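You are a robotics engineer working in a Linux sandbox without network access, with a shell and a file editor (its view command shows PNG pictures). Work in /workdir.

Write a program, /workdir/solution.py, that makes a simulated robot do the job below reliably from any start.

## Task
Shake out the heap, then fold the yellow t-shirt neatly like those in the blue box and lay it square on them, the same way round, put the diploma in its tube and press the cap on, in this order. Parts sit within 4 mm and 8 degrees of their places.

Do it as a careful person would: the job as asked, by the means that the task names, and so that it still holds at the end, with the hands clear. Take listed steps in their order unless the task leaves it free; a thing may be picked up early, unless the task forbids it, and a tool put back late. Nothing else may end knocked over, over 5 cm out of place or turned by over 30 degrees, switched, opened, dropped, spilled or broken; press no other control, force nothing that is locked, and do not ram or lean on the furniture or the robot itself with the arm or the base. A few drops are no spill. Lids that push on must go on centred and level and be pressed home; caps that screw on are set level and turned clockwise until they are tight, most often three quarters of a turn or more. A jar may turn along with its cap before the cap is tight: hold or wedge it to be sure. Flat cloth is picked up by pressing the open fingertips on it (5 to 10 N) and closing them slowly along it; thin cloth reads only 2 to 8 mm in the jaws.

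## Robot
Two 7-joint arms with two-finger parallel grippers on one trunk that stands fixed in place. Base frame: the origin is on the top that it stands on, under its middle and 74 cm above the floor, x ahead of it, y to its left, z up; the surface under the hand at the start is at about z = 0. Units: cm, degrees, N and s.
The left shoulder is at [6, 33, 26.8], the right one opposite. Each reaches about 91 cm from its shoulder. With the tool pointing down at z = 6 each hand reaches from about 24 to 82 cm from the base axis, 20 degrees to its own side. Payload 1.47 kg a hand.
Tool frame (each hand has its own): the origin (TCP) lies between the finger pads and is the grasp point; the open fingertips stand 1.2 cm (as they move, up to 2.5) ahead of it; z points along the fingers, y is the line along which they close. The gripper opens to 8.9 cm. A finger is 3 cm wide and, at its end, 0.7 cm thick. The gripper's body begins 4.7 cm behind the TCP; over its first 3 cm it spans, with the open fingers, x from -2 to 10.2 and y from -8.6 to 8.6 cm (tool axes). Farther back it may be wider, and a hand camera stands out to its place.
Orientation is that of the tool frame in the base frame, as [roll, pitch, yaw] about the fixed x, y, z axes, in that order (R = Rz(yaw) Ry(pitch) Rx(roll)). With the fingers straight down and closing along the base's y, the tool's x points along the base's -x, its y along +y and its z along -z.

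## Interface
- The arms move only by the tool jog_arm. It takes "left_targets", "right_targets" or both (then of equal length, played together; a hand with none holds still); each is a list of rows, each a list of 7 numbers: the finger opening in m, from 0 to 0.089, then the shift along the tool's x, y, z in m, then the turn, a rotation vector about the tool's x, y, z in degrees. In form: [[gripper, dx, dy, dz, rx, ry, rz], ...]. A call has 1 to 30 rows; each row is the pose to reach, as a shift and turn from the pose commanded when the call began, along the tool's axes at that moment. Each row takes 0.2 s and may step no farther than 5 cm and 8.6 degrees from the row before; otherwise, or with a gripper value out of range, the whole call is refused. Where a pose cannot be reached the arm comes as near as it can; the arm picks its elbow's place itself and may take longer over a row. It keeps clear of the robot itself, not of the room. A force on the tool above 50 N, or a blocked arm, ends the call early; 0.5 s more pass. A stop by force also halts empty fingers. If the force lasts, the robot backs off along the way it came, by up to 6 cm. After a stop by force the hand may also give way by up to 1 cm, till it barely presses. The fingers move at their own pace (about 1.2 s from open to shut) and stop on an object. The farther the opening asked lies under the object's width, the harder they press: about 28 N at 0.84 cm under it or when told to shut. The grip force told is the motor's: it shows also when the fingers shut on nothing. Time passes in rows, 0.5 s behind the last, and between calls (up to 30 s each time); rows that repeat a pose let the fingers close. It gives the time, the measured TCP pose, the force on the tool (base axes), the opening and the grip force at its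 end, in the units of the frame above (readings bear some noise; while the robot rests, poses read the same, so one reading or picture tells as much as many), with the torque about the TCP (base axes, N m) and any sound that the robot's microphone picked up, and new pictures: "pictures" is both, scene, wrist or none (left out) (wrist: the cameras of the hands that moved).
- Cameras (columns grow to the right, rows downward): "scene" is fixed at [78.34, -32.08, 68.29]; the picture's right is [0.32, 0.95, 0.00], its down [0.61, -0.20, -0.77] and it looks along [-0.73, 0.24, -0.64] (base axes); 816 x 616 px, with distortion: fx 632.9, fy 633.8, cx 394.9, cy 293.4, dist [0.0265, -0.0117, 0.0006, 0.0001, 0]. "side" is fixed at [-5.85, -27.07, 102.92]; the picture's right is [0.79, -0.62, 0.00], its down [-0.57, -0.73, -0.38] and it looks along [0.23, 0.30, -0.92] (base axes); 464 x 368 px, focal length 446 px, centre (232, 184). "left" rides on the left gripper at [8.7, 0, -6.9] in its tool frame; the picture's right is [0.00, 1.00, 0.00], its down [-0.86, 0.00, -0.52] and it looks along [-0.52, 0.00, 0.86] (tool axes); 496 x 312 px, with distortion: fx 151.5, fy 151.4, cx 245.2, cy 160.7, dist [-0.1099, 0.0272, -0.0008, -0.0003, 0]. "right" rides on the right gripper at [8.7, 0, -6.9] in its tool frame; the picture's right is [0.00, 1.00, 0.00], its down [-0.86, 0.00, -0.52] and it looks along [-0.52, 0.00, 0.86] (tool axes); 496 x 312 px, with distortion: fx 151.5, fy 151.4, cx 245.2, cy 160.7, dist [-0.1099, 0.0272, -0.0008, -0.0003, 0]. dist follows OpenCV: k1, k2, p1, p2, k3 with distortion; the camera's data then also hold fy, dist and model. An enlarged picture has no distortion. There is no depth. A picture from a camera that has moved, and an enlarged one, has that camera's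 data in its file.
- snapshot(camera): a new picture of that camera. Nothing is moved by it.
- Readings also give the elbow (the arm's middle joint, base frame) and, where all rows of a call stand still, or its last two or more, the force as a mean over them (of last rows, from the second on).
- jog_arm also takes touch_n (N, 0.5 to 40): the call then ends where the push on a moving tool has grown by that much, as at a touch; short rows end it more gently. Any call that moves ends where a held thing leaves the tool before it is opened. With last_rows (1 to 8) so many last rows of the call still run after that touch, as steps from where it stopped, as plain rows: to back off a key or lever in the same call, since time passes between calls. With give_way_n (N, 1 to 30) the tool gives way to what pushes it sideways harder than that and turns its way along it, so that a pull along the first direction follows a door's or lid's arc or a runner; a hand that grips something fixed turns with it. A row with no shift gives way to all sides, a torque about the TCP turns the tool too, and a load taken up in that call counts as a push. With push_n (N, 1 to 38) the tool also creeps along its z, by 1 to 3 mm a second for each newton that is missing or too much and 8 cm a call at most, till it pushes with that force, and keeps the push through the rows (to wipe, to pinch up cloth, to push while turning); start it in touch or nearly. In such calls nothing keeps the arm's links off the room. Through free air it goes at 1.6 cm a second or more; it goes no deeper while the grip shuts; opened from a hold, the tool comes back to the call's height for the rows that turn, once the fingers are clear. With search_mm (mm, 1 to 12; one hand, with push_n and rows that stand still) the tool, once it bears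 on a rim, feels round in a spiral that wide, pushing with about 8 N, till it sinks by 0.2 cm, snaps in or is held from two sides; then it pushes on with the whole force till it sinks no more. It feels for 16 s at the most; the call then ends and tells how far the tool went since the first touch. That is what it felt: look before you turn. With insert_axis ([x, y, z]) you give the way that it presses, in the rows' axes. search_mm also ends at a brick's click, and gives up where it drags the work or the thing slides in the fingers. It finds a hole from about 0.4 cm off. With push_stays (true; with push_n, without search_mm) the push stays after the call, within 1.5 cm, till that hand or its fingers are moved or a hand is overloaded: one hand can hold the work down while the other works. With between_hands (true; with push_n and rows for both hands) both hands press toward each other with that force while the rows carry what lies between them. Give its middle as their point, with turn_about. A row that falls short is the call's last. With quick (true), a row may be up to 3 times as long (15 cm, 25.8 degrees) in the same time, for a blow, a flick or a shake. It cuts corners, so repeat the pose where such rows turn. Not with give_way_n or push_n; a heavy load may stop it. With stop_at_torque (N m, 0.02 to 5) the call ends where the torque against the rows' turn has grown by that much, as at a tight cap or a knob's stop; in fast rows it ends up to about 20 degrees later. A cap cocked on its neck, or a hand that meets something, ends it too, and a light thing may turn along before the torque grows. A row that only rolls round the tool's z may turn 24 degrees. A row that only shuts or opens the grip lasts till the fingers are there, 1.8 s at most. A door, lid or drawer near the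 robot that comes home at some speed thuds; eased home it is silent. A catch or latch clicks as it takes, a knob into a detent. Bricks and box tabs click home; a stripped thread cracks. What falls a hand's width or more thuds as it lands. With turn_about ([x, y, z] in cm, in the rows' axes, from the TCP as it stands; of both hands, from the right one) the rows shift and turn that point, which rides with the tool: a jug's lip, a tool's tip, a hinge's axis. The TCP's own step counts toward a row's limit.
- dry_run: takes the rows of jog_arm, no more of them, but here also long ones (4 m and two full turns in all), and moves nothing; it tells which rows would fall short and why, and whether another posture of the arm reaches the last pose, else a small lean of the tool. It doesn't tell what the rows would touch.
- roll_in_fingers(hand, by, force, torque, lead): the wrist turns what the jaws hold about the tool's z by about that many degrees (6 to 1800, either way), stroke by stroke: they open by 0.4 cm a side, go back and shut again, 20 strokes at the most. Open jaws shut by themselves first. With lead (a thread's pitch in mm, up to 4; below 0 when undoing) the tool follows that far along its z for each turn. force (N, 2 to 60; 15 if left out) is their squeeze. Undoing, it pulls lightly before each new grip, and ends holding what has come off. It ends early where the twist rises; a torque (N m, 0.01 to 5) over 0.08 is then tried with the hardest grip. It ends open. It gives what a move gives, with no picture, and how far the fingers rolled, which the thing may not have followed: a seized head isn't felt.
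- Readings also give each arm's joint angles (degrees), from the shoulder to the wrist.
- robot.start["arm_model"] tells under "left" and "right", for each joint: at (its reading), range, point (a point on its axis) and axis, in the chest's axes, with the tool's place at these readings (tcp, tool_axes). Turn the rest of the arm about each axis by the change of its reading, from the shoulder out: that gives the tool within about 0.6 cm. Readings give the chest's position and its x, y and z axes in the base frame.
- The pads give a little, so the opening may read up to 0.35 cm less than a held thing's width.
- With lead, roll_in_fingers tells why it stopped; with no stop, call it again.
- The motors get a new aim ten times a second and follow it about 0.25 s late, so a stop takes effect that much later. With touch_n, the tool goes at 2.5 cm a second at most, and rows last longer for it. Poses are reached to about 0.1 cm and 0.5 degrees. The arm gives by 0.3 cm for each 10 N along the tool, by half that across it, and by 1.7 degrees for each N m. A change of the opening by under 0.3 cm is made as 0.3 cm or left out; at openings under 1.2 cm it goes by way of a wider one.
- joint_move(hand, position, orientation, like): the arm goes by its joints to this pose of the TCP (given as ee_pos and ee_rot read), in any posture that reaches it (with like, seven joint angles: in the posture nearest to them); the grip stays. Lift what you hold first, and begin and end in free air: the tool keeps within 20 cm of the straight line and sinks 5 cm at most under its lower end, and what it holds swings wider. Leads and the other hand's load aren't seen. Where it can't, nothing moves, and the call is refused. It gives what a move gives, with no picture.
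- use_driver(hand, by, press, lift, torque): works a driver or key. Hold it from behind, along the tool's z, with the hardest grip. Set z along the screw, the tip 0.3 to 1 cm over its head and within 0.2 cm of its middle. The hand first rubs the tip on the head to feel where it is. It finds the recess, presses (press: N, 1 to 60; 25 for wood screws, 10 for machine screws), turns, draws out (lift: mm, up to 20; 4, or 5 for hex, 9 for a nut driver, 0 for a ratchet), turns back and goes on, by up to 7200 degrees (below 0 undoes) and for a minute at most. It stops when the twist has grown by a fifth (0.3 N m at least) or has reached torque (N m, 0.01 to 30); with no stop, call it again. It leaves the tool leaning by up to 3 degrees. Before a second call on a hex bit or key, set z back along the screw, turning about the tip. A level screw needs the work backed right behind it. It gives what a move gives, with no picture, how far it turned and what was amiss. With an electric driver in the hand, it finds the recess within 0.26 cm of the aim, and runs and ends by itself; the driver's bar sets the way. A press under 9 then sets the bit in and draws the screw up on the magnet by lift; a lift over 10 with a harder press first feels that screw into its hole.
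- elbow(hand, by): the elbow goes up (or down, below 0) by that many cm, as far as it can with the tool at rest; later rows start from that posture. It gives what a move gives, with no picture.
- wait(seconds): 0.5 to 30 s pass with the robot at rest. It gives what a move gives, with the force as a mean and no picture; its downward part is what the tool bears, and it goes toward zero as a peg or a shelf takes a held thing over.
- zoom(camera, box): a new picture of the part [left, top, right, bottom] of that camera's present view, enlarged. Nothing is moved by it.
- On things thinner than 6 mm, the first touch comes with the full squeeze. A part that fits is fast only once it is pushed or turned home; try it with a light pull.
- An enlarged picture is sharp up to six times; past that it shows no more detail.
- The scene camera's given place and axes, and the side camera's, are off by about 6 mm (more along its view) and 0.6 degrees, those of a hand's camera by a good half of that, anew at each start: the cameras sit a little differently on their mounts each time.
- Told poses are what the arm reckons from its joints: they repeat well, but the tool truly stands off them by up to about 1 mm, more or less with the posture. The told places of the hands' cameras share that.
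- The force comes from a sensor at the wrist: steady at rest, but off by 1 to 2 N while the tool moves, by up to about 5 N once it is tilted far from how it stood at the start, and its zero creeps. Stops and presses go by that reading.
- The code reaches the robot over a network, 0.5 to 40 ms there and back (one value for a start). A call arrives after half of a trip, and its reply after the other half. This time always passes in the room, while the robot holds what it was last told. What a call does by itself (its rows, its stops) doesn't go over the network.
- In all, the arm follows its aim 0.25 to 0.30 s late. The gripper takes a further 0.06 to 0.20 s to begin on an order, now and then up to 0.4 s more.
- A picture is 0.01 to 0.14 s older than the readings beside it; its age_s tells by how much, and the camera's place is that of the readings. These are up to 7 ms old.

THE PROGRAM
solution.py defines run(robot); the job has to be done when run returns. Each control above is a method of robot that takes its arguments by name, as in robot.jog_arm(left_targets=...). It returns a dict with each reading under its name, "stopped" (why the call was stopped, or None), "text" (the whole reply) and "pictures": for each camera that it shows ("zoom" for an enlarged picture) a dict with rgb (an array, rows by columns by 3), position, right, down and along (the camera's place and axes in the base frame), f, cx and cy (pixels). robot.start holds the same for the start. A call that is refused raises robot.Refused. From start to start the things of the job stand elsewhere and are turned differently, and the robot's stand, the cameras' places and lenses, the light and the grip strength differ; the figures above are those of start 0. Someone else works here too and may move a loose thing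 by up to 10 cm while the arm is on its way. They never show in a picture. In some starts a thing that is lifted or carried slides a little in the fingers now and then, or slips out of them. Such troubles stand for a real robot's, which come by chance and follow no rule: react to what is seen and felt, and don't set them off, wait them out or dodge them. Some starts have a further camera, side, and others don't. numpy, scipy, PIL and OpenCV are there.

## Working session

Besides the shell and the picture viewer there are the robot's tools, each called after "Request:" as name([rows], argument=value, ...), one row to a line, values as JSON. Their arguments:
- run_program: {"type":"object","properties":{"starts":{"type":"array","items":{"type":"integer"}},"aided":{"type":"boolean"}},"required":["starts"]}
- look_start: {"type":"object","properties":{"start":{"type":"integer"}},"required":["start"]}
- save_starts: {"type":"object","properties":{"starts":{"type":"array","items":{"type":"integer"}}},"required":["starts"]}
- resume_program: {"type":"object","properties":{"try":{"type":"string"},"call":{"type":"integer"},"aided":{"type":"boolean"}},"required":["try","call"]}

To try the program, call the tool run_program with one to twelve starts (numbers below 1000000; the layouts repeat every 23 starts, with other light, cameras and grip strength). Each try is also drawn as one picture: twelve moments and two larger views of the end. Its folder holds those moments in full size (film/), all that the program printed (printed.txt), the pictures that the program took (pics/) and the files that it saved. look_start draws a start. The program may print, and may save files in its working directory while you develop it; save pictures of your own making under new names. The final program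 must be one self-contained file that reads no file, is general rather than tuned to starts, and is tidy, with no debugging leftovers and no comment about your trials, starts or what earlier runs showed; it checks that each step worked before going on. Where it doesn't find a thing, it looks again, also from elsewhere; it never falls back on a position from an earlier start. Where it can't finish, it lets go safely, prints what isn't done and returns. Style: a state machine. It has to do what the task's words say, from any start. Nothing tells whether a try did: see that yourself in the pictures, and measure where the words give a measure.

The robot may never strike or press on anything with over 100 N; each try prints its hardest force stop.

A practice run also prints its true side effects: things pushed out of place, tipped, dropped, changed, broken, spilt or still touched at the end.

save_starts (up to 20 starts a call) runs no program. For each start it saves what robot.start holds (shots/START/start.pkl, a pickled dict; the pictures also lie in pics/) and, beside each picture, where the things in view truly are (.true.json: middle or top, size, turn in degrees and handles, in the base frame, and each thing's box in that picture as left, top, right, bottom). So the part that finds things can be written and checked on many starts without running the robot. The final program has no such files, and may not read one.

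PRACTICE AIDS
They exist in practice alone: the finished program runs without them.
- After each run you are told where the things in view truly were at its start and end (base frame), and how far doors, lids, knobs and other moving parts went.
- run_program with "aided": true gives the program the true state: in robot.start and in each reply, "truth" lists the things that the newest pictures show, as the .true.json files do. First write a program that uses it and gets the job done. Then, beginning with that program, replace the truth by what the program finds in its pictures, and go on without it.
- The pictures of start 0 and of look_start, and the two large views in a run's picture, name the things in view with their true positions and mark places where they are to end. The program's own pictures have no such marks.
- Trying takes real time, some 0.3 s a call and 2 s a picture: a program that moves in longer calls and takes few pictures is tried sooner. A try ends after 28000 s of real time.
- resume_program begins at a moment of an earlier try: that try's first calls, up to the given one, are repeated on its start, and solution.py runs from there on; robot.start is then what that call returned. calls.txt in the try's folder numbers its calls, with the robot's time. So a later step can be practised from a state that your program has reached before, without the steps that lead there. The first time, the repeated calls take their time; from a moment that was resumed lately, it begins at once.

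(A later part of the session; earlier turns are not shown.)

```bash
cd /workdir && sed -n 738,816p solution.py && sed -n 982,1340p solution.py
```

```text
# ---------------------------------------------------------------- the round things

@dataclass(frozen=True)
class Round:
    name: str
    top: float
    rim: float
    width: float
    squeeze: float = 0.0


TUBE = Round("tube", 16.3, 1.87, 4.2)
DIPLOMA = Round("diploma", 15.4, 1.27, 2.7, 0.4)
CAP = Round("cap", 2.5, 2.15, 4.4, 1.0)
SOCKET_TOP = 4.6
# How far the top of a cap that is home stands above the tube's mouth.
CAP_RISE = 0.85


def find_round(chart, thing):
    """The centre of the thing's top in a chart of that height, or None."""
    for centre in chart.rims(thing.rim)[:12]:
        inside = chart.near(centre, 0.7 * thing.rim)
        colour = np.median(chart.rgb[inside], axis=0)
        if thing is TUBE:
            fits = colour[0] < 0.45 and 1.5 < chart.area(chart.blue & chart.near(centre, 7)) < 40
        elif thing is DIPLOMA:
            rim = np.percentile(chart.rgb[chart.near(centre, 1.1 * thing.rim) & ~inside], 75, axis=0)
            fits = rim.min() > max(0.45, 0.62 * rim.max()) and 0.6 * colour.max() < colour.min() < 0.75 * rim.min()
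        else:
            fits = chart.golden[inside].mean() > 0.8 and chart.area(chart.yellow & chart.near(centre, 4)) < 27
        if fits:
            return centre
    return None


def shows_hollow(chart):
    """Whether a close view of the cap shows its inner wall, which is redder than the rest."""
    red, green, _ = chart.rgb[chart.near(find_round(chart, CAP), 0.8 * CAP.rim)].T
    return np.ptp(np.percentile(green / (red + 0.01), [10, 90])) > 0.09


def find_loose_cap(chart):
    """A frame at the top of the cap however it lies, pointing along its narrowest way, or None."""
    for mask in chart.blobs(chart.morph(chart.morph(chart.golden, cv2.MORPH_OPEN, 0.6), cv2.MORPH_CLOSE, 1.8), 4):
        if chart.area(mask) < 27 and chart.area(chart.yellow & chart.near(chart.grid[mask].mean(0), 7)) < 32:
            middle, (first, second), angle = cv2.minAreaRect(chart.outline(mask)[:, :2].astype(np.float32))
            on_side = min(first, second) < 0.72 * max(first, second)
            return Frame(at(middle, CAP.width if on_side else CAP.top), angle + 90 * (first > second))
    return None


def find_lying_diploma(chart):
    """A frame at the ribbon of a diploma that lies flat, pointing along it, or None."""
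    shade = np.log(chart.rgb + 0.25).mean(-1)
    across, along = np.meshgrid(np.arange(-2.4, 2.5, 0.3), np.r_[-6.5:-1:0.5, 1.5:7:0.5])
    rolls = [(0.08, None)]
    for ribbon in chart.blobs(chart.red, 1):
        middle = chart.grid[ribbon].mean(0)
        if chart.area(ribbon) < 6 and chart.pale[chart.near(middle, 3)].mean() > 0.25:
            for frame in (Frame(middle, angle) for angle in range(180)):
                rolls.append((norm(np.median(np.diff(chart.sample(shade, frame(across, along))), axis=0)), frame))
    return max(rolls, key=lambda roll: roll[0])[1]


# ---------------------------------------------------------------- the shirt

# The shirt lying flat: half its width, its length, and how far its star lies below the collar's tips.
HALF_WIDTH, LENGTH, STAR_DROP = 15.9, 42.3, 14.4
# Its top edge: distances from the middle, and how far the edge lies below the collar's tips there.
NECKLINE = ([0, 3.3, 5.1, 6.3, 11], [1.3, 1.0, 0, 1.0, 2.9])
# The line of print above the star is wider than this, the one below it narrower.
CAPTION_WIDTH = 10.4
# Its seams are darker than the cloth beside them by more than this share, its weave by less.
SEAM_SHADE = 0.1


@dataclass
    width = caption_width(chart, cloth & (np.abs(y + 5) < 5.4), x)
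    if not width:
        return False
    bare = (chart.morph(chart.yellow & ~ink(chart, cloth, 0.12), cv2.MORPH_ERODE, 1.5)
            & (np.abs(x) < 8) & (np.abs(y + 10) < 4.5))
    seams = ndimage.black_tophat(np.log(chart.rgb[..., 0] + 0.02), 7)[bare]
    return width + 40 * (np.percentile(np.r_[seams, SEAM_SHADE], 97) - SEAM_SHADE) < CAPTION_WIDTH


# ---------------------------------------------------------------- the job

# Places that belong to the robot: the camera's lookouts between the arms and behind them, and where the hands wait.
LOOKOUT = np.array([24.0, -4.0, 51.0])
REAR_LOOKOUT = np.array([-24.0, GATE[1], 42.0])
REST = np.array([44.0, 22.0, 28.0])
ASIDE = {"left": np.array([48.0, 36.0, 26.0]), "right": np.array([46.0, -38.0, 28.0])}
FEET = [((0, 0), 5.0), ((3.5, 0), 3.2), ((6, 33), 9.5), ((6, -33), 9.5)]
BOARD_TOP, PILE_TOP = 0.6, 4.6
# The shirt is pinched this far from its middle line to fold a side, and this far below its collar to halve it.
SIDE_FOLD, WAIST_FOLD = 7.8, 22.0
# The least opening that the jaws show on pinched cloth: one layer, both of a hem, both of the body, a folded strip.
ONE_LAYER, HEM_LAYERS, BOTH_LAYERS, FOLDED_LAYERS = 0.1, 0.265, 0.335, 0.59
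# A shirt that exceeds the pile's edge or its size by more than this is patted in.
PAT_FROM = 2.3


class Job:
    """The states of the job, each of which returns the next, and the skills that they share."""

    def __init__(self, robot):
        self.robot = robot
        self.hands = Hands(robot)
        self.done = set()
        self.visits = collections.Counter()
        self.found, self.close_ups = {}, []
        self.clutter = np.zeros((0, 4))
        self.white = self.board = self.site = self.pile = self.pile_size = None
        self.shirt = self.spine = self.sides = None
        self.cap_ways = [0.0]
        self.hem_toward, self.let_go_at = 0.0, []
        self.folds = self.misses = 0
        self.remedies = itertools.cycle([self.shake_out, self.shake_out, self.spread])

    # ------------------------------------------------------------ looking

    def snapshot(self, camera):
        return self.robot.snapshot(camera=camera)["pictures"][camera]

    def enlarge(self, middle, reach):
        picture = self.snapshot("right")
        size = np.array(picture["rgb"].shape[1::-1])
        pixels = project(picture, np.array([middle + reach * heading(a) for a in range(0, 360, 20)]))
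        half = size * min(1.0, (np.ptp(pixels, axis=0) / size).max()) / 2
        centre = np.clip((pixels.min(0) + pixels.max(0)) / 2, half, size - half)
        box = np.r_[centre - half, centre + half].astype(int).tolist()
        return self.robot.zoom(camera="right", box=box)["pictures"]["zoom"]

    def look(self, camera, reach, sides, tilt=22, z=0.0):
        """An enlarged picture of what lies under the right hand's camera at a place."""
        def routes(side):
            R = lean(side + 180, tilt) @ upright(side)
            leg = {"right": Goal(camera - R @ CAMERA_IN_TOOL + FINGERTIP * R[:, 2], OPEN, (side,),
                                 tilt=-tilt * heading(side), give=0)}
            if norm(self.hands.tip("left") - REST) > 4:
                leg["left"] = Goal(REST, sides=(-90, -30, 30))
            return self.hands.routes_to(leg)

        self.hands.move(*self.hands.plan(route for side in sides for route in routes(side)))
        return self.enlarge(at(camera, z), reach)

    def see_shirt(self):
        """The shirt on the table in front of the robot, or None."""
        for shift, reach in [((0, 0), 27), ((0, 0), 36), ((10, -14), 36), ((6, 14), 36)]:
            camera = LOOKOUT + [*shift, 0]
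            chart = Chart(self.look(camera, reach, (90, 60), 15), self.white, at(camera, 0.6), reach + 8)
            for mask in chart.cloth():
                if chart.grid[mask][:, 0].mean() > -5 and chart.seen[chart.morph(mask, cv2.MORPH_DILATE, 1)].all():
                    return Garment(chart, mask)
        return None

    def see_pile(self, near, z):
        """The shirt on top in the blue box."""
        for shift in [(0, 0), (0, -8), (-6, 6), (-8, -6)]:
            camera = at(near[:2] + shift, REAR_LOOKOUT[2])
            chart = Chart(self.look(camera, 23, (150, 180, 120), z=z), self.white, at(camera, z), 28, 6)
            for mask in chart.cloth():
                around, top = chart.morph(mask, cv2.MORPH_DILATE, 3) & ~mask, Garment(chart, mask)
                if chart.blue[around].mean() > 0.3 and chart.seen[around].all() and top.star is not None:
                    return top
        raise Trouble("the pile of shirts is not in sight")

    def find_round_things(self, near, things):
        for shift in [(-7, 0), (-9, 9), (-5, -9), (3, 0)]:
            picture = self.look(at(near[:2] + shift, 44), 22, (20, 60, -20))
            for thing in things:
                top = find_round(Chart(picture, self.white, at(near, thing.top), 22, 8), thing)
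                if top is not None:
                    self.found[thing] = top
                    things = [t for t in things if t is not thing]
            self.mind_things()
            if not things:
                return
        raise Trouble(f"the {things[0].name} is not in sight")

    def find_fallen(self, thing, finder):
        """The frame that a finder gives for a thing that may have fallen, seen from straight above it, or None."""
        def seen_from(place, reach):
            picture = self.look(at(place, 42), reach, (20, 60, -20))
            return finder(Chart(picture, self.white, at(place, 1.5), reach, 8))

        for place in [self.found[thing], *(self.found[TUBE][:2] + [(-18, -8), (0, 14), (4, -14)])]:
            rough = seen_from(place, 24)
            if rough:
                return seen_from(rough.origin, 10)
        return None

    def locate(self, thing):
        """The centre of a thing's top, from close views with the camera on opposite sides."""
        for off in (0, 90, -45):
            above, now = at(self.found[thing], max(thing.top + 5, 10)), self.hands.pose("right")[3] + off
            sides = sorted(range(-150, 180, 45), key=lambda side: abs(wrap(side - now)))
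            way = self.hands.plan([*route, {"right": Goal(above + rise * UP, OPEN, (side + 180,), give=0)}]
                                  for rise in (0, 8) for side in sides
                                  for route in self.hands.routes_to(
                                      {"right": Goal(above + rise * UP, OPEN, (side,), give=0)}, 2))
            self.close_ups = []
            for legs in (way[:-1], way[-1:]):
                self.hands.move(*legs)
                self.close_ups.append(Chart(self.enlarge(self.found[thing], 4.5), self.white, self.found[thing], 5, 24))
            tops = [find_round(chart, thing) for chart in self.close_ups]
            if all(top is not None for top in tops) and norm(tops[0] - tops[1]) < 2:
                self.found[thing] = np.mean(tops, axis=0)
                return self.found[thing]
            self.find_round_things(self.found[thing], [thing])
        raise Trouble(f"the {thing.name} cannot be made out")

    def mind_things(self, *ignored):
        """Tells the planner what stands on the table."""
        balls = [(*top[:2], z, thing.width / 2 + (0.9 if z < 4 else 0.4))
                 for thing, top in self.found.items() if thing not in ignored for z in np.arange(top[2] - 1.3, 0, -2.5)]
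        if self.pile:
            balls += [(*self.pile(across, up, -1), 4.0) for across in (-9, 0, 9) for up in (-11, -4, 4, 11)]
        self.hands.things = np.r_[self.clutter, np.reshape(balls, (-1, 4))]

    def choose_site(self, low_things):
        """Where the shirt can lie flat, collar to the left, with room for the hands' cameras beside its waist."""
        tall = [(*p, r) for p, r in FEET] + [(*top[:2], thing.width / 2 + 1.2) for thing, top in self.found.items()]
        spots = np.array(tall + [(*p[:2], r) for p, r in low_things])
        middles = np.array([(x, y, 0.0) for x in np.arange(16, 34, 0.7) for y in range(-10, 11)])
        sites = []
        for angle in (90, 93, 96):
            across, up = Frame(np.zeros(3), angle).local(spots * [1, 1, 0] - middles[:, None])
            across = np.abs(across)
            body = np.maximum(across - HALF_WIDTH + 0.6, np.maximum(-up, up + 0.4 + 0.2 * across) - LENGTH / 2 + 1.2)
            sleeves = np.hypot(across - 16.5, up - 10) - 4
            cameras = np.hypot(across - 16, up + 3) - 3.5 + 99 * (np.arange(len(spots)) >= len(tall))
            crowd = np.exp((spots[:, 2] - np.min([body, sleeves, cameras], axis=0)) / 0.8).sum(1)
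            sites.append((crowd.min(), Frame(middles[crowd.argmin()], angle)))
        return min(sites, key=lambda site: site[0])[1]

    def hanging_front(self):
        """The side (1: away from the robot) on which a shirt hung up by its sleeves has the front of its lower half."""
        chart = hanging_chart(self.snapshot("scene"), *map(self.hands.tip, HANDS))
        return np.sign(chart.camera[2]) * (1 if shows_front(chart) else -1)

    # ------------------------------------------------------------ handling cloth

    def on_board(self, point):
        return cv2.pointPolygonTest(self.board, point[:2].tolist(), False) >= 0

    def clear_spot(self, grip):
        """A grip's spot, drawn inward until the fingers clear the board and the camera post."""
        corners = np.array([(a, b * (grip.opening / 2 + 1)) for a in (-1.8, 0, 1.8) for b in (-1, 1)])
        for depth in np.arange(0, 7, 0.25) * np.sign(self.site.local(grip.spot)[0]):
            spot = grip.spot - depth * self.site.across
            if norm(spot) > 10.5 and not any(map(self.on_board, Frame(spot, grip.outward + grip.askew)(*corners.T))):
                return spot
        return grip.spot

    def check_hold(self):
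        if any(self.hands.width(h) < ONE_LAYER for h in HANDS):
            raise Trouble("the cloth is not in the fingers")

    def dangles(self):
        """Whether the shirt hangs from one hand alone."""
        return [self.hands.tip(h)[2] > 10 for h in self.hands.holding()] == [True]

    def pinch(self, choices, legs_after, thickness, deeper=np.zeros(3)):
        """Pinches the cloth at the first choice ({hand: Grip}) that the arms can go on from; gives that way on."""
        def routes(grips):
            above, down = {}, {}
            for hand, grip in grips.items():
                spot, closing = self.clear_spot(grip), grip.outward + grip.askew
                above[hand] = Goal(spot + 10 * UP, grip.opening, tuple(closing + side for side in grip.camera_sides),
                                   play=grip.play, tilt=grip.tilt)
                down[hand] = Goal(spot + 0.6 * UP, play=grip.play, tilt=grip.tilt, level=1.5, square=grip.square)
            shut = {hand: replace(goal, opening=0, steady=True) for hand, goal in down.items()}
            return ([*route, down, shut, *legs_after(grips)] for route in self.hands.routes_to(above, 4))

        first, self.misses = self.misses % len(choices), self.misses + 1
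        way = self.hands.plan(route for grips in choices[first:] + choices[:first] for route in routes(grips))
        count = len(way) - len(legs_after(choices[0]))
        self.hands.move(*way[:count - 1])
        poses = {h: self.hands.pose(h) for h in way[count - 1]}
        for last in (False, False, True):
            self.hands.play({h: [pose * np.r_[[1] * 6, share] for share in (1, 1, 1, 1, 0.8, 0.6, 0.4, 0, 0, 0)]
                             for h, pose in poses.items()}, push_n=8)
            if last or min(map(self.hands.width, HANDS)) > thickness:
                break
            self.hands.play({h: [pose * np.r_[[1] * 6, share] + np.r_[0.7 * UP, 0, 0, 0, 0]
                                 for share in (0, 0, 1, 1, 1)]
                             for h, pose in poses.items()})
            poses = {h: pose + np.r_[deeper, 0, 0, 0, 0] for h, pose in poses.items()}
        self.hands.trail.clear()
        self.check_hold()
        self.misses = 0
        return way[count:]

    def hold_up(self, pairs, height, longest, *pinching, later=lambda away: []):
        """Lifts the shirt by one of some pairs of grips and draws it taut across the table.

        Gives half the span, and the direction on the table that has come to point away from the robot."""
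        site = self.site

        def lift(grips):
            left, right = (grips[h].spot for h in HANDS)
            middle, spin = (left + right) / 2, wrap(site.angle - azimuth(left - right))
            half = np.clip(norm(left - right) / 2 - 1, 10, 15)
            return [{h: Goal(at(grip.spot + 0.25 * (site(6, -2) - middle), 16), 0, play=40)
                     for h, grip in grips.items()},
                    pair(0.3 * middle + 0.7 * site(6, -3, height), site.angle - spin / 2, half, spin=spin / 2, play=40),
                    pair(site(6, -3, height), site.angle, half, spin=spin / 2, play=40),
                    *later(heading(site.angle - spin - 90))]

        choices = [{h: replace(grip, askew=off) for h, grip in zip(HANDS, grips)} for grips in pairs for off in (0, 90)]
        way = self.pinch(choices, lift, *pinching)
        away = heading(azimuth(self.hands.tip("left") - self.hands.tip("right")) - 90)
        self.hands.move(*way[:3])
        self.hands.go({h: Goal(site(6, s * longest / 2 - 3, height), play=20, tilt=self.hands.pose(h)[4:6], give=12)
                       for h, s in zip(HANDS, (1, -1))}, pace=1, touch_n=2.0)
        self.check_hold()
        return norm(self.hands.tip("left") - self.hands.tip("right")) / 2, away

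    def shake(self, strokes):
        slack = {h: self.hands.pose(h) - np.r_[s * self.site.up, 0, 0, 0, 0] for h, s in zip(HANDS, (1, -1))}
        self.hands.play({h: [pose + np.r_[lift * UP, 0, 0, 0, 0] for lift in (7, 7, 0, 0) * strokes]
                         for h, pose in slack.items()}, quick=True)

    @staticmethod
    def slide_off(leg, outward, stroke, opening=2.5):
        """The legs that wipe the opened fingers off the cloth's edges after a last leg."""
        return [{h: replace(goal, tip=goal.tip + far * heading(outward[h]) + rise * UP,
                            opening=opening, spin=0, drift=1)
                 for h, goal in leg.items()} for far, rise in ((stroke, 0.3), (stroke + 0.5, 4))]

    def lay(self, way, pace):
        """Follows a way that ends with the two legs of slide_off."""
        self.hands.move(*way[:-2], pace=pace)
        self.hands.grip(HANDS, way[-1]["right"].pose[6])
        self.hands.follow(way[-2:], 1.5)

    # ------------------------------------------------------------ handling the round things

    def hover(self, *places, **options):
        """Takes the right hand's fingertips through places without turning them; tells whether a touch ended it."""
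        return self.hands.move(*({"right": Waypoint(np.r_[place, self.hands.pose("right")[3:]], 0)}
                                 for place in places), **options)

    def check_grip(self, thing):
        if abs(self.hands.width("right") - thing.width + 0.1) > 0.45:
            raise Trouble(f"the {thing.name} is not in the fingers")

    def low(self, spot, height):
        return at(spot, height + BOARD_TOP * self.on_board(spot))

    def turning_place(self):
        """Where the shirt has left the table free for the cap, and the way that the arm tips it best there."""
        return Frame(self.site(9, 4), self.site.angle - 90)

    def tipping_holds(self, ends):
        """Holds at the ends of the lying diploma that tip it upright; the other end may rest on its socket's rim."""
        for tilt, spin, end in itertools.product((45, 20), (0, 90, -90), ends):
            aside, along = end.local(self.found[DIPLOMA])
            slope = 8 * np.sign(along - 5) * (abs(aside) < 2.5 and -3 < along < 14)
            yield (Goal(self.low(end.origin, 0.25 + 2 * (slope < 0)), sides=(end.angle,), tilt=-tilt * end.up),
                   {"spin": spin, "tilt": (90 + slope - tilt) * end.turned(spin).up, "give": 0})

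    def take(self, thing, holds, place, down_to):
        """Grips a thing, lifts it straight up and carries it to a place from where it can be lowered to a height.

        A hold is a goal for the grip, and how the hand is to stand at the place; the first with room is taken."""
        def routes(grip, stance):
            above = replace(grip, tip=grip.tip + 4 * UP, opening=thing.width + 1.8, give=0)
            goals = [Goal(grip.tip, steady=True),
                     Goal(at(grip.tip, place[2]), thing.width - thing.squeeze, steady=True),
                     Goal(place, **stance), Goal(at(place, down_to), steady=True)]
            return ([*route, *({"right": goal} for goal in goals)]
                    for route in self.hands.routes_to({"right": above}, 4))

        self.mind_things(thing)
        *approach, down, lift, carry, _ = self.hands.plan(itertools.chain(*zip(*itertools.starmap(routes, holds))))
        self.hands.move(*approach)
        if self.hands.move(down, touch_n=4) and self.hands.tip("right")[2] > down["right"].pose[2] + 0.5:
            raise Trouble(f"the fingers met something above the {thing.name}")
        self.hands.grip(["right"], thing.width - thing.squeeze, after=2)
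        self.hands.trail.clear()
        self.check_grip(thing)
        self.hands.move(lift, carry, pace=2.5)
        self.check_grip(thing)

    def shift_cap(self, ways, leans, height):
        """Sets the cap down on the turning place; the hand leans along a way, by one angle here and another there."""
        place, cap = self.turning_place(), self.found[CAP]
        holds = [(Goal(self.low(cap - here / 70 * heading(way), 0.25), sides=(way,), tilt=here * heading(way)),
                  {"sides": (place.angle,), "tilt": there * place.up, "give": 0})
                 for here, there in leans for way in ways]
        self.take(CAP, holds, place(0, 0, height), 0.3)
        self.found[CAP] = place(0, 0, CAP.top)
        self.hover(place(0, 0, 3))
        self.hover(place(0, 0, 0.3), pace=0.3, touch_n=3)
        self.hands.grip(["right"], 6.5)
        self.hover(place(0, 0, 12))

    def press(self, force, **options):
        """Pushes the right hand along its fingers; tells whether a snap was heard."""
        self.hands.play({"right": [self.hands.pose("right")] * 10}, push_n=force, **options)
        return "snap" in str(self.hands.last.get("heard"))

    def cap_height(self):
        """How far above the tube's mouth the right hand's fingertips first touch something."""
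        mouth = self.found[TUBE]
        self.mind_things(TUBE)
        self.hands.move(*self.hands.plan(self.hands.routes_to({"right": Goal(mouth + 4 * UP, 1.5, give=0)})))
        self.hover(mouth - 0.5 * UP, pace=0.3, touch_n=4)
        self.mind_things()
        return self.hands.tip("right")[2] - mouth[2]

    # ------------------------------------------------------------ states

    def survey(self):
        """Finds what stands on the table and chooses where to fold."""
        self.hands.limber_up(REST)
        picture = self.look(LOOKOUT + (self.visits["survey"] - 1) * np.array([3, -4, 0]), 32, (90,), 15)
        self.white = table_colour(picture)
        chart = Chart(picture, self.white, at(LOOKOUT, BOARD_TOP), 42, 4)
        boards = chart.blobs(chart.morph(chart.brown & chart.near(LOOKOUT, 33), cv2.MORPH_OPEN, 1.6), 40)
        if not boards:
            raise Trouble("the board is not in sight")
        rim = chart.outline(boards[0])
        self.board = cv2.convexHull(rim[:, :2].astype(np.float32))
        towel = chart.morph(chart.morph(chart.green, cv2.MORPH_OPEN, 0.8), cv2.MORPH_CLOSE, 12)
        towel = chart.grid[::6, ::6][towel[::6, ::6]]
        self.clutter = np.array([(*p[:2], -1, 4.0) for p in towel[::4]]).reshape(-1, 4)
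        self.find_round_things(chart.grid[boards[0]].mean(0), [TUBE, DIPLOMA, CAP])
        self.site = self.choose_site([(p, 0.5) for p in towel] + [(p, -4) for p in rim[::8]])
        return self.assess

    def assess(self):
        """Looks at the shirt and picks the step that it is ready for."""
```

```bash
cd /workdir && sed -n 1340,1665p solution.py
```

```text
        """Looks at the shirt and picks the step that it is ready for."""
        shirt = self.shirt = self.see_shirt()
        if shirt is None:
            return self.check_stack if self.visits["stack"] else self.survey
        self.hands.settle(REST)
        self.spine, length = shirt.spine(self.site.angle)
        if self.spine:
            sides = self.sides = np.array([shirt.sides(self.spine, -drop) for drop in (7, 14, 21, 28, length - 5)])
            flat, folded = (sides[2:] > HALF_WIDTH - 2.5).all(0), (np.abs(sides - SIDE_FOLD - 1.2) < 3.2).all(0)
            if folded.all() and sides.max() < SIDE_FOLD + 1.9 + 0.6 * (self.folds - 2):
                return self.measure_pile
            if (flat | folded).all() and not (flat.all() and sides[2:].mean() < HALF_WIDTH - 0.9):
                return self.fold_far_side if flat[0] or sides.max(0).argmax() == 0 else self.fold_near_side
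        misfit, self.hem_toward = shirt.hem(self.hem_toward)
        if shirt.lies_open and self.visits["shake_out"]:
            just_spread = abs(wrap(self.hem_toward - self.site.angle)) > 135
            return next(self.remedies) if just_spread or self.misses else self.spread
        return self.spread if shirt.openness > 0.35 and misfit < 1.7 and self.let_go_at else self.shake_out

    def shake_out(self):
        """Lifts a heap by two far ends, or an open shirt by its chest, shakes it and lays its lower half print up."""
        site, shirt = self.site, self.shirt
        hang = 33 if shirt.lies_open else 28
        if shirt.lies_open:
            half, away = self.hold_up(shirt.chest_grips(self.hem_toward + 180), 42, 32, BOTH_LAYERS)
            front = np.sign(away @ heading(self.hem_toward)) * (-1 if shirt.star is None else 1)
        else:
            pairs = [sorted(grips, key=lambda grip: -grip.spot @ site.up)
                     for grips in shirt.far_grips(self.let_go_at)[:4]]
            half, _ = self.hold_up(pairs, 38 if self.visits["shake_out"] == 1 else 46, 52, ONE_LAYER)
            front = self.hanging_front()
        path = [(5.5, hang + 10, 0.98), (7, hang + 4, 0.96), (4.8, hang - 2.5, 0.95),
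                (-0.5, hang - 8, 0.92), (-8.5, hang - 19, 0.82)]
        way = self.hands.plan([pair(site(0.5 + front * across, -2, z), site.angle, half * taut, play=40, drift=2)
                               for across, z, taut in path] for half in (half, 0.85 * half))
        self.hands.move(way[0], pace=2.5)
        self.shake(2)
        self.hands.move(*way[1:], pace=3)
        self.hands.grip(HANDS, 4.0)
        self.hem_toward, self.let_go_at = site.angle - 90 * front, [self.hands.tip(h) for h in HANDS]
        return self.assess

    def draw_out(self):
        """Lets a shirt that has slipped from one hand hang from the other, and lays it out at full length."""
        hand, = self.hands.holding()
        line = Frame(self.site(1, -3), self.site.angle + (6 if hand == "left" else 186))
        first, *rest = [{hand: Goal(line(0, up, z), 0, play=60, tilt=tilt * line.up, drift=3),
                         other(hand): Goal(ASIDE[other(hand)], 3, play=60)}
                        for up, z, tilt in [(-5, 42, 5), (-22, 53, 35), (-16, 45, 25),
                                            (0, 27, 0), (19, 7, -15), (24, 2, -20)]]
        self.let_go_at = []
        self.hands.put_back(down_to=25)
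        self.hands.move(*self.hands.plan([*route, *rest] for route in self.hands.routes_to(first)), pace=3.5)
        self.hands.grip([hand], 4.0)
        return self.assess

    def spread(self):
        """Lifts the shirt by the corners of its hem and lays it flat, print up."""
        site, shirt = self.site, self.shirt
        face = 1 if shirt.hem_print_up(self.hem_toward) else -1
        pairs = [sorted(shirt.end_grips(self.hem_toward, inset),
                        key=lambda grip: -grip.spot @ heading(site.angle - off))
                 for inset, off in [(1.8, 30), (1.8, -30), (3.5, 30)]]

        def legs(away, half=13.5):
            spin = -90 * face * np.sign(away @ heading(self.hem_toward))
            path = [(0, 45, 0), (8, 46, 0), (22.5, 45, 20), (21, 40.5, 20),
                    (14, 35, 20), (0, 22, 15), (-13, 7, 0), (-19, 1, 0)]
            lay = [pair(site(0, up, z), site.angle + spin * min(i + 1, 3) / 3, half, spin=spin / 3 * (i < 3),
                        play=40, tilt=-tilt * site.up, drift=3 if i < 2 else 1) for i, (up, z, tilt) in enumerate(path)]
            return lay + self.slide_off(lay[-1], dict.fromkeys(HANDS, site.angle + 180), 1.0)

        half, away = self.hold_up(pairs, 44, 36, HEM_LAYERS, -1.2 * heading(self.hem_toward), later=legs)
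        self.shake(1)
        self.lay(self.hands.plan(legs(away, min(half, 14.6) - slack) for slack in (0.4, 1.0)), 2.8)
        self.hem_toward, self.let_go_at, self.folds = site.angle + 180, [], 0
        return self.assess

    def fold_far_side(self):
        return self.fold_side(1, np.median(self.sides[:, 1]))

    def fold_near_side(self):
        return self.fold_side(-1, np.median(self.sides[:, 0]))

    def fold_side(self, side, opposite):
        """Lifts the shirt along a fold line until that side hangs, and lays it back with the side tucked under.

        Once the opposite side is folded, this one is made the narrower the wider that came out."""
        spine, second = self.spine, opposite < HALF_WIDTH - 3
        line = side * (SIDE_FOLD + second * (0.4 - np.clip(opposite - SIDE_FOLD, 0, 1)))
        start, drag = (13.2, 0.3) if second else (15, 1.3)
        outward = spine.angle - side * 90
        spots = {"left": (line - 0.2 * side, -4.7), "right": (line, 2.5 - self.shirt.reach(spine.turned(180), -line))}
        grips = {h: Grip(spine(*spot), spine.angle - 90, play=8) for h, spot in spots.items()}
        path = [(3, 7, 0), (start, 14.5, 0), (start, 12, 0), (8, 6.3, 10), (3, 3, 20), (-drag, 1.3, 20)]
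        legs = [{h: Goal(spine(across - side * back, up + 0.015 * (up + LENGTH / 2), z), 0, play=15, give=30,
                         tilt=tilt * heading(outward), drift=0.7) for h, (across, up) in spots.items()}
                for back, z, tilt in path]
        legs += self.slide_off(legs[-1], dict.fromkeys(HANDS, outward), 1.5)
        way = self.pinch([grips], lambda _: legs, BOTH_LAYERS)
        self.hands.move(*way[:2], pace=2.2)
        self.check_hold()
        self.lay(way[2:], 1.8)
        self.folds += 1
        return self.assess

    def measure_pile(self):
        """Measures the top shirt in the box; its star lies nearer its fold than its collar."""
        top = self.see_pile(REAR_LOOKOUT, PILE_TOP)
        self.pile, self.pile_size = top.box(azimuth(top.cells.mean(0) - top.star))
        self.mind_things()
        return self.stack

    def stack(self):
        """Lifts the strip by its waist, which halves it, carries it to the box and lays it on the pile."""
        strip, (width, length) = self.shirt.box(self.spine.angle)
        pile, bite, drag = self.pile, 7.0, 1.5
        waist = Frame(strip(0, length / 2 - WAIST_FOLD), strip.angle)
        half, hang, end = width / 2 - 2.3, WAIST_FOLD - bite / 2, (bite - WAIST_FOLD) / 2 - 0.6
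        grips = {h: Grip(waist(s * half, 0, 0.5), waist.angle, bite, tilt=tilt * waist.across, play=12, square=True)
                 for h, s, tilt in zip(HANDS, (1, -1), (24, 10))}
        first, last = waist.angle - 90, pile.angle - 90
        path = [(waist(0, 1, 11), first, 30), (waist(0, 2, hang + 5), first, 30),
                (GATE + [12, 4, -4], 0, 45), (GATE + [-6, -1, -4], 0, 60), (GATE + [-18, 0, -4], last / 2, 65)]
        path += [(pile(-0.3, end + back, PILE_TOP + z), last, tilt) for back, z, tilt in [
            (hang + drag, hang + 3, 57), (hang + drag, hang, 54), (hang / 2 + 0.7 * drag, hang / 2 + 0.8, 50),
            (4, 4.8, 47), (0, 1.3, 44)]]
        legs, before = [], first
        for i, (middle, direction, outward) in enumerate(path):
            leg = pair(middle, direction, half, opening=0, spin=direction - before, play=25, give=20,
                       tilt=-15 * heading(direction), drift=4 * (0 < i < 5))
            leg["left"].tilt = outward * heading(azimuth(GATE + [8, -1, 0] - leg["left"].tip) if i > 3 else direction)
            leg["left"].poise = 8 if 1 < i < 6 else 0.8
            leg["left"].spin += 15 * (i > 7)
            leg["left"].tip = leg["left"].tip - 1.1 * UP * (0 < i < 8)
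            legs.append(leg)
            before = direction
        for leg, tilt in zip(legs[-3:], (15, 30, 40)):
            leg["right"].tilt = leg["right"].tilt - tilt * pile.up
        legs += self.slide_off(legs[-1], {"left": pile.angle - 140, "right": pile.angle + 180}, 3.0, 3.0)
        self.look(LOOKOUT, 27, (90, 60), 15)
        camera_out = {**grips, "left": replace(grips["left"], camera_sides=(-90,))}
        way = self.pinch([camera_out, grips], lambda _: legs, FOLDED_LAYERS)
        for count in (2, 4):
            self.hands.move(*way[:count], pace=2.5)
            self.check_hold()
            legs = legs[count:]
            way = self.hands.revise(legs, way[count:])
        self.lay(way, 1.5)
        return self.check_stack

    def check_stack(self):
        """Compares the outline of the pile, with the shirt on it, with the one from before."""
        top = self.shirt = self.see_pile(self.pile.origin, PILE_TOP + 1)
        frame, size = top.box(self.pile.angle)
        overhang = top.bulge(self.pile, self.pile_size)[1]
        if max(overhang, *(size - self.pile_size)) > PAT_FROM and self.visits["pat_in"] < 3:
            return self.pat_in
        if (max(overhang, *abs(size - self.pile_size)) < 2.5 and abs(frame.angle - self.pile.angle) < 8
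                and frame.local(top.star)[1] < 0):
            self.done.add("shirt")
        return self.check_tube

    def pat_in(self):
        """Pushes the part of the shirt that sticks out farthest back over the pile."""
        edge, overhang = self.shirt.bulge(self.pile, self.pile_size)
        above = {"right": Goal(edge(0, overhang + 2.6, PILE_TOP + 7), 4.0, (edge.angle, edge.angle + 180),
                               play=10, give=15)}
        legs = [{"right": Goal(edge(0, out, PILE_TOP + z), steady=True)}
                for out, z in [(overhang + 2.6, -0.4), (2.0, -0.4), (3.5, -0.4), (3.5, 7)]]
        way = self.hands.plan([*route, *legs] for route in self.hands.routes_to(above, 4))
        self.hands.move(*way[:-4])
        self.hands.move(*way[-4:-2], pace=1, touch_n=5)
        self.hands.move(*way[-2:], pace=2)
        return self.check_stack

    def check_tube(self):
        """Measures where the tube stands and looks whether the diploma is in it."""
        self.locate(TUBE)
        if min(chart.pale[chart.near(find_round(chart, TUBE), 1.3)].mean() for chart in self.close_ups) < 0.1:
            return self.insert_diploma
        self.found[DIPLOMA] = at(self.found[DIPLOMA], SOCKET_TOP)
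        self.mind_things()
        self.done.add("diploma")
        return self.put_cap_on

    def insert_diploma(self):
        """Lifts the diploma by its top end and lowers it into the tube, feeling for the mouth."""
        tube, length = self.found[TUBE], DIPLOMA.top - BOARD_TOP
        below = length - 2.4
        lying = self.visits["insert_diploma"] > 1 and self.find_fallen(DIPLOMA, find_lying_diploma)
        if lying:
            holds = self.tipping_holds([Frame(end(0, length / 2 - below), end.angle)
                                        for end in (lying, lying.turned(180))])
        else:
            holds = [(Goal(self.locate(DIPLOMA) + (below - length) * UP, play=90), {"steady": True})]
        self.take(DIPLOMA, holds, tube + (below + 2.5) * UP, TUBE.top + 3)
        hand = Frame(tube, self.hands.pose("right")[3] + 90)
        for off in [(0, 0), (0.5, 0), (-0.5, 0), (0, 0.4), (0, -0.4), (1, 0), (-1, 0), (1.5, 0), (-1.5, 0)]:
            mouth = hand(*off, TUBE.top)
            self.hover(mouth + (below + 1.5) * UP)
            if not self.hover(mouth + (below - 2.5) * UP, pace=1, touch_n=3):
                break
            self.hover(mouth + (below + 2.5) * UP)
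        else:
            raise Trouble("the diploma does not go into the tube")
        self.hover(tube + 0.4 * UP, pace=1, touch_n=8)
        self.check_grip(DIPLOMA)
        self.hands.grip(["right"], 4.5)
        self.hover(self.hands.tip("right") + 5 * UP)
        return self.check_tube

    def put_cap_on(self):
        """Sets the cap on the tube's neck, feeling for it if it lands on the rim, and presses it home."""
        tube, cap = self.found[TUBE], self.locate(CAP)
        if all(map(shows_hollow, self.close_ups)):
            return self.turn_cap
        self.take(CAP, [(Goal(self.low(cap, 0.4), play=90), {"steady": True})], tube + 3 * UP, TUBE.top + 3)
        self.hover(tube + 1.5 * UP)
        self.hover(tube - 2 * UP, pace=0.3, touch_n=3)
        on_rim = self.hands.tip("right")[2] > TUBE.top - 0.25
        snapped = self.press(26, **{"search_mm": 8} if on_rim else {})
        self.hands.grip(["right"], 6.5)
        self.hover(self.hands.tip("right") + 6 * UP)
        return self.check_cap if snapped else self.press_cap

    def press_cap(self):
        """Presses on the top of a cap that was not heard to snap on."""
        if self.cap_height() > CAP_RISE / 2:
            self.press(30)
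            self.hands.grip(["right"], 2.2)
        self.hover(self.found[TUBE] + 4 * UP)
        return self.check_cap

    def check_cap(self):
        height = self.cap_height()
        self.hover(self.found[TUBE] + 12 * UP)
        if abs(height - CAP_RISE) > 0.35:
            return self.press_cap if height > CAP_RISE else self.seek_cap
        self.done.add("cap")
        return None

    def seek_cap(self):
        """Looks for a cap that is not on the tube, and for the ways along which it can be gripped."""
        cap, place = self.find_fallen(CAP, find_loose_cap), self.turning_place()
        if cap is None:
            raise Trouble("the cap is not in sight")
        self.found[CAP], on_side = at(cap.origin, CAP.top), cap.origin[2] > CAP.top
        axis = wrap(2 * (cap.angle - place.angle)) / 2
        self.cap_ways = place.angle + np.array([axis, axis + 180] if on_side else range(0, 360, 45))
        if norm(cap.origin - place.origin) > 9:
            return self.fetch_cap
        return self.turn_cap if on_side else self.check_tube

    def fetch_cap(self):
        """Brings a fallen cap, as it lies, to where there is room to turn it."""
        self.shift_cap(self.cap_ways, [(0, 0), (-30, -30), (-50, -50)], TUBE.top + 3)
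        return self.seek_cap

    def turn_cap(self):
        """Tips the cap by a quarter turn, always the same way: from its back to its side, from there upright."""
        self.shift_cap(self.cap_ways[:1], [(-50, 40)], 8)
        return self.seek_cap

    def let_go(self):
        """Puts back what is held, unless it is cloth on the table, opens the fingers and takes the hands clear."""
        if all(self.hands.tip(h)[0] > 0 and self.hands.tip(h)[2] < 10 and not self.hands.opening[h] for h in HANDS):
            self.hands.trail.clear()
        for step in (self.hands.put_back, self.hands.open_up, lambda: self.look(LOOKOUT, 27, (90, 60), 15),
                     lambda: self.hands.limber_up(REST)):
            try:
                self.hands.rest()
                self.mind_things()
                step()
            except (Trouble, self.robot.Refused) as trouble:
                print("while letting go:", trouble)


# For each state: how often it may be entered, and the states that follow a trouble and the last allowed visit.
STATES = {
    "survey": (3, "survey", None),
    "assess": (30, "assess", "check_tube"),
    "shake_out": (12, "assess", "check_tube"),
    "draw_out": (6, "assess", "check_tube"),
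    "spread": (8, "assess", "check_tube"),
    "fold_far_side": (6, "assess", "check_tube"),
    "fold_near_side": (6, "assess", "check_tube"),
    "measure_pile": (4, "assess", "check_tube"),
    "stack": (4, "assess", "check_tube"),
    "check_stack": (6, "check_stack", "check_tube"),
    "pat_in": (3, "check_stack", "check_tube"),
    "check_tube": (14, "check_tube", None),
    "insert_diploma": (5, "check_tube", None),
    "put_cap_on": (7, "check_cap", None),
    "press_cap": (4, "check_cap", None),
    "check_cap": (8, "check_cap", None),
    "seek_cap": (12, "seek_cap", None),
    "fetch_cap": (4, "seek_cap", None),
    "turn_cap": (6, "seek_cap", None),
}
UNDONE = {"shirt": "the t-shirt is not folded neatly on the pile", "diploma": "the diploma is not in its tube",
          "cap": "the cap is not pressed on"}


def run(robot):
    job = Job(robot)
    name = "survey"
    while name:
        most, after_trouble, after_last = STATES[name]
        job.visits[name] += 1
        if job.visits[name] > most:
            name = after_last
            continue
        try:
            following = getattr(job, name)()
            name = following and following.__name__
        except (Trouble, ValueError, robot.Refused) as trouble:
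            print(f"{name}: {trouble}")
            if name in ("shake_out", "spread", "stack") and job.dangles():
                name = "draw_out"
            else:
                job.let_go()
                name = after_trouble
    for part, words in UNDONE.items():
        if part not in job.done:
            print("Not done:", words)
```

```bash
cd /workdir && cat runs/028_start38/log.txt | cut -c1-200 | grep -v "^   *plan\|^plan" | head -60; ls runs/028_start38
```

```text
VAR 38 {'slip': 0}
STATE survey
[3.2|5] limber_up l:[44.0,21.9,28.0] [-30,0,0] F[0.1,-0.1,0.0] w8.88    Q [16,-16,0,121,0,75,-14]
[7.6|13] limber_up r:[30.0,-20.0,32.0] [30,0,0] F[0.1,0.0,0.1] w8.88    Q [28,-40,0,132,0,88,-2]
[10.0|20] look r:[24.0,-9.9,40.1] [90,-1,-15] F[-0.5,-0.8,0.0] w8.88 <0 3.3>   Q [49,-43,-4,124,8,88,-43]
[12.9|29] look r:[28.2,-19.2,32.6] [20,-20,-8] F[-0.2,-0.1,0.5] w8.88 <0 3.3>   Q [21,-65,8,149,6,74,6]
   site 21.6 -2.0 93.0
STATE assess
STATE check_tube
[15.6|38] locate r:[41.0,-9.6,21.3] [-15,0,0] F[-0.1,-0.1,0.3] w8.88 <2 3.3>   Q [6,-10,26,126,5,64,45]
[20.2|46] locate r:[40.9,-9.6,21.3] [149,0,0] F[0.1,-0.1,0.2] w8.88    Q [21,-10,12,126,2,64,-117]
[21.2|49] locate r:[40.9,-9.7,21.4] [165,0,0] F[0.0,-0.3,0.1] w8.88    Q [22,-10,11,126,2,64,-133]
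   located tube [40.8, -9.81, 16.3] [41.05, -10.31, 16.3]
STATE insert_diploma
[22.5|54] locate r:[40.8,-18.3,20.3] [165,0,0] F[0.0,0.1,-0.1] w8.88 <0 3.3>   Q [19,-18,4,135,2,62,-143]
[27.3|62] locate r:[40.8,-18.3,20.4] [2,0,0] F[-0.2,0.1,0.0] w8.88    Q [-2,-19,23,135,8,63,14]
[28.2|65] locate r:[40.7,-18.3,20.5] [-15,0,0] F[0.1,0.2,-0.3] w8.88    Q [-5,-20,25,135,9,64,30]
   located diploma [41.09, -18.81, 15.4] [40.93, -18.23, 15.4]
[30.2|71] take r:[41.1,-18.5,17.0] [-60,0,0] F[0.0,0.0,0.2] w4.49 <0 3.3>   Q [-14,-18,35,138,12,58,73]
[32.4|75] take r:[41.0,-18.5,13.0] [-60,0,0] F[0.0,-0.1,0.3] w4.49    Q [-14,-14,36,142,11,50,74]
[33.9|80] take r:[41.0,-18.5,13.0] [-60,0,0] F[0.0,-0.2,0.4] w2.65    Q [-14,-14,36,142,11,50,74]
[36.9|89] take r:[41.0,-10.0,31.2] [-60,0,0] F[-0.1,-0.2,0.1] w2.65    Q [-11,-15,39,111,10,81,85]
[37.7|91] insert_diploma r:[40.9,-10.1,30.2] [-60,0,0] F[0.0,-0.1,0.2] w2.65    Q [-11,-16,38,113,10,80,84]
[39.8|98] insert_diploma r:[40.9,-10.1,26.1] [-60,0,0] F[0.0,-0.1,0.2] w2.65    Q [-11,-15,39,119,10,73,85]
[44.2|110] insert_diploma r:[41.0,-10.0,16.8] [-60,0,0] F[0.2,-0.1,0.3] w2.65    Q [-10,-10,42,131,8,57,87]
[45.4|114] insert_diploma r:[41.0,-10.0,16.7] [-60,0,0] F[0.0,0.1,0.3] w4.49    Q [-10,-10,42,131,8,57,87]
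[46.4|115] insert_diploma r:[40.9,-10.1,21.7] [-60,0,0] F[-0.1,-0.2,-0.1] w4.49    Q [-13,-14,43,125,11,66,85]
STATE check_tube
[47.7|118] locate r:[40.9,-10.0,21.4] [-60,0,0] F[-0.1,0.0,0.2] w8.88 <0 3.3>   Q [-13,-14,43,126,10,65,85]
[52.4|129] locate r:[41.0,-10.1,21.3] [104,0,0] F[0.1,-0.1,0.3] w8.88    Q [8,-11,24,126,5,64,-75]
[53.3|133] locate r:[40.9,-10.0,21.3] [120,0,0] F[-0.2,0.0,0.2] w8.88    Q [9,-11,23,126,5,64,-90]
   located tube [41.09, -9.77, 16.3] [40.84, -10.27, 16.3]
STATE put_cap_on
[55.1|140] locate r:[41.0,-26.9,10.1] [120,0,0] F[-0.1,0.0,0.3] w8.88 <0 3.3>   Q [2,-13,8,149,3,44,-112]
[59.8|151] locate r:[40.9,-26.9,10.0] [-44,0,0] F[0.0,-0.1,0.2] w8.88    Q [-20,-15,30,149,10,44,46]
[60.7|155] locate r:[41.0,-26.9,10.0] [-60,0,0] F[0.0,0.2,-0.3] w8.88    Q [-25,-16,35,149,13,44,60]
   located cap [40.8, -27.23, 2.5] [41.14, -26.77, 2.5]
[61.9|161] take r:[40.9,-27.0,5.1] [-60,0,0] F[0.1,-0.4,0.2] w6.21 <0 3.3>   Q [-26,-7,37,152,8,34,64]
[64.0|165] take r:[41.0,-27.1,0.9] [-60,0,0] F[0.0,-0.1,0.1] w6.21    Q [-28,3,37,153,-5,25,73]
[65.8|170] take r:[41.0,-27.1,0.9] [-60,0,0] F[0.2,-0.1,0.6] w4.37    Q [-28,3,37,153,-5,25,73]
[68.2|177] take r:[40.8,-26.9,19.4] [-60,0,0] F[0.0,-0.1,-0.1] w4.37    Q [-24,-26,31,140,14,63,58]
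[70.4|183] _drop r:[40.9,-19.4,19.3] [-60,0,0] F[0.1,-0.2,0.3] w5.91    Q [-21,-23,39,136,16,63,68]
EXC put_cap_on: FORCED drop
[74.6|189] open_up l:[44.0,22.0,28.0] [-30,0,0] F[-0.2,0.0,-0.2] w8.88 r:[40.9,-19.4,19.3] [-60,0,0] F[0.0,-0.3,0.0] w8.39    Q [16,-16,0,121,0,75,-14] [-21,-23,39,136,16,63,68]
[75.8|191] open_up r:[41.0,-19.4,24.3] [-60,0,0] F[0.0,-0.2,-0.1] w8.39    Q [-21,-25,36,130,15,71,68]
[81.4|201] look r:[24.0,-10.0,40.2] [90,0,-15] F[0.0,-0.4,0.0] w8.88 <0 3.3>   Q [26,-43,8,123,18,92,-56]
[83.2|207] limber_up l:[44.0,22.0,28.0] [-30,0,0] F[-0.2,0.1,-0.2] w8.88    Q [16,-16,0,121,0,75,-14]
[85.1|210] limber_up r:[30.0,-20.0,32.0] [30,0,0] F[-0.1,-0.1,0.1] w8.88    Q [27,-40,1,132,1,88,-2]
STATE check_cap
[86.6|213] cap_height r:[41.0,-10.1,20.3] [30,0,0] F[0.0,-0.4,-0.1] w1.56 <0 3.3>   Q [28,-9,6,127,1,62,3]
[90.5|219] cap_height r:[41.0,-10.0,16.3] [30,0,0] F[-0.2,-0.2,0.8] w1.56  stopped in row 16 (right hand): touch  Q [28,-7,6,132,1,55,3]
[91.6|224] check_cap r:[41.0,-10.1,28.2] [30,0,0] F[0.1,-0.1,0.0] w1.56    Q [27,-12,6,117,1,75,2]
STATE seek_cap
[93.4|226] look r:[36.6,-28.5,30.8] [20,-21,-8] F[0.0,-0.2,0.2] w8.88 <0 3.3>   Q [17,-55,-9,149,-4,64,-8]
[94.2|230] look r:[37.1,-28.0,30.7] [20,-20,-7] F[-0.1,-0.3,0.4] w8.88 <0 3.3>   Q [17,-54,-8,148,-4,64,-8]
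   fallen [41.4, -26.6, 2.5, 90.0]
   truth gold tube cap [41.6, -26.6, 1.6] -60.0 180
STATE fetch_cap
[96.7|238] take r:[41.4,-26.6,4.8] [48,0,0] F[0.0,-0.4,0.0] w6.16 <1 2.3>   Q [29,-4,-19,151,-2,33,-36]
[98.8|242] take r:[41.4,-26.7,0.9] [48,0,0] F[0.0,-0.5,0.0] w6.16    Q [29,4,-18,152,3,25,-40]
calls.txt
film
film.png
log.txt
pics
printed.txt
solution.py
```

```bash
cd /workdir && cp solution.py src/final_029.txt && cp -r src /tmp/src_029 && python -c "import ast,sys;ast.parse(open('solution.py').read())" && python -m pyflakes solution.py 2>/dev/null; grep -n "shows_hollow" fake2.py; (OMP_NUM_THREADS=1 timeout 120 python fake2.py 022 48 2>&1 | tail -8)
```

```text
--- 48
```

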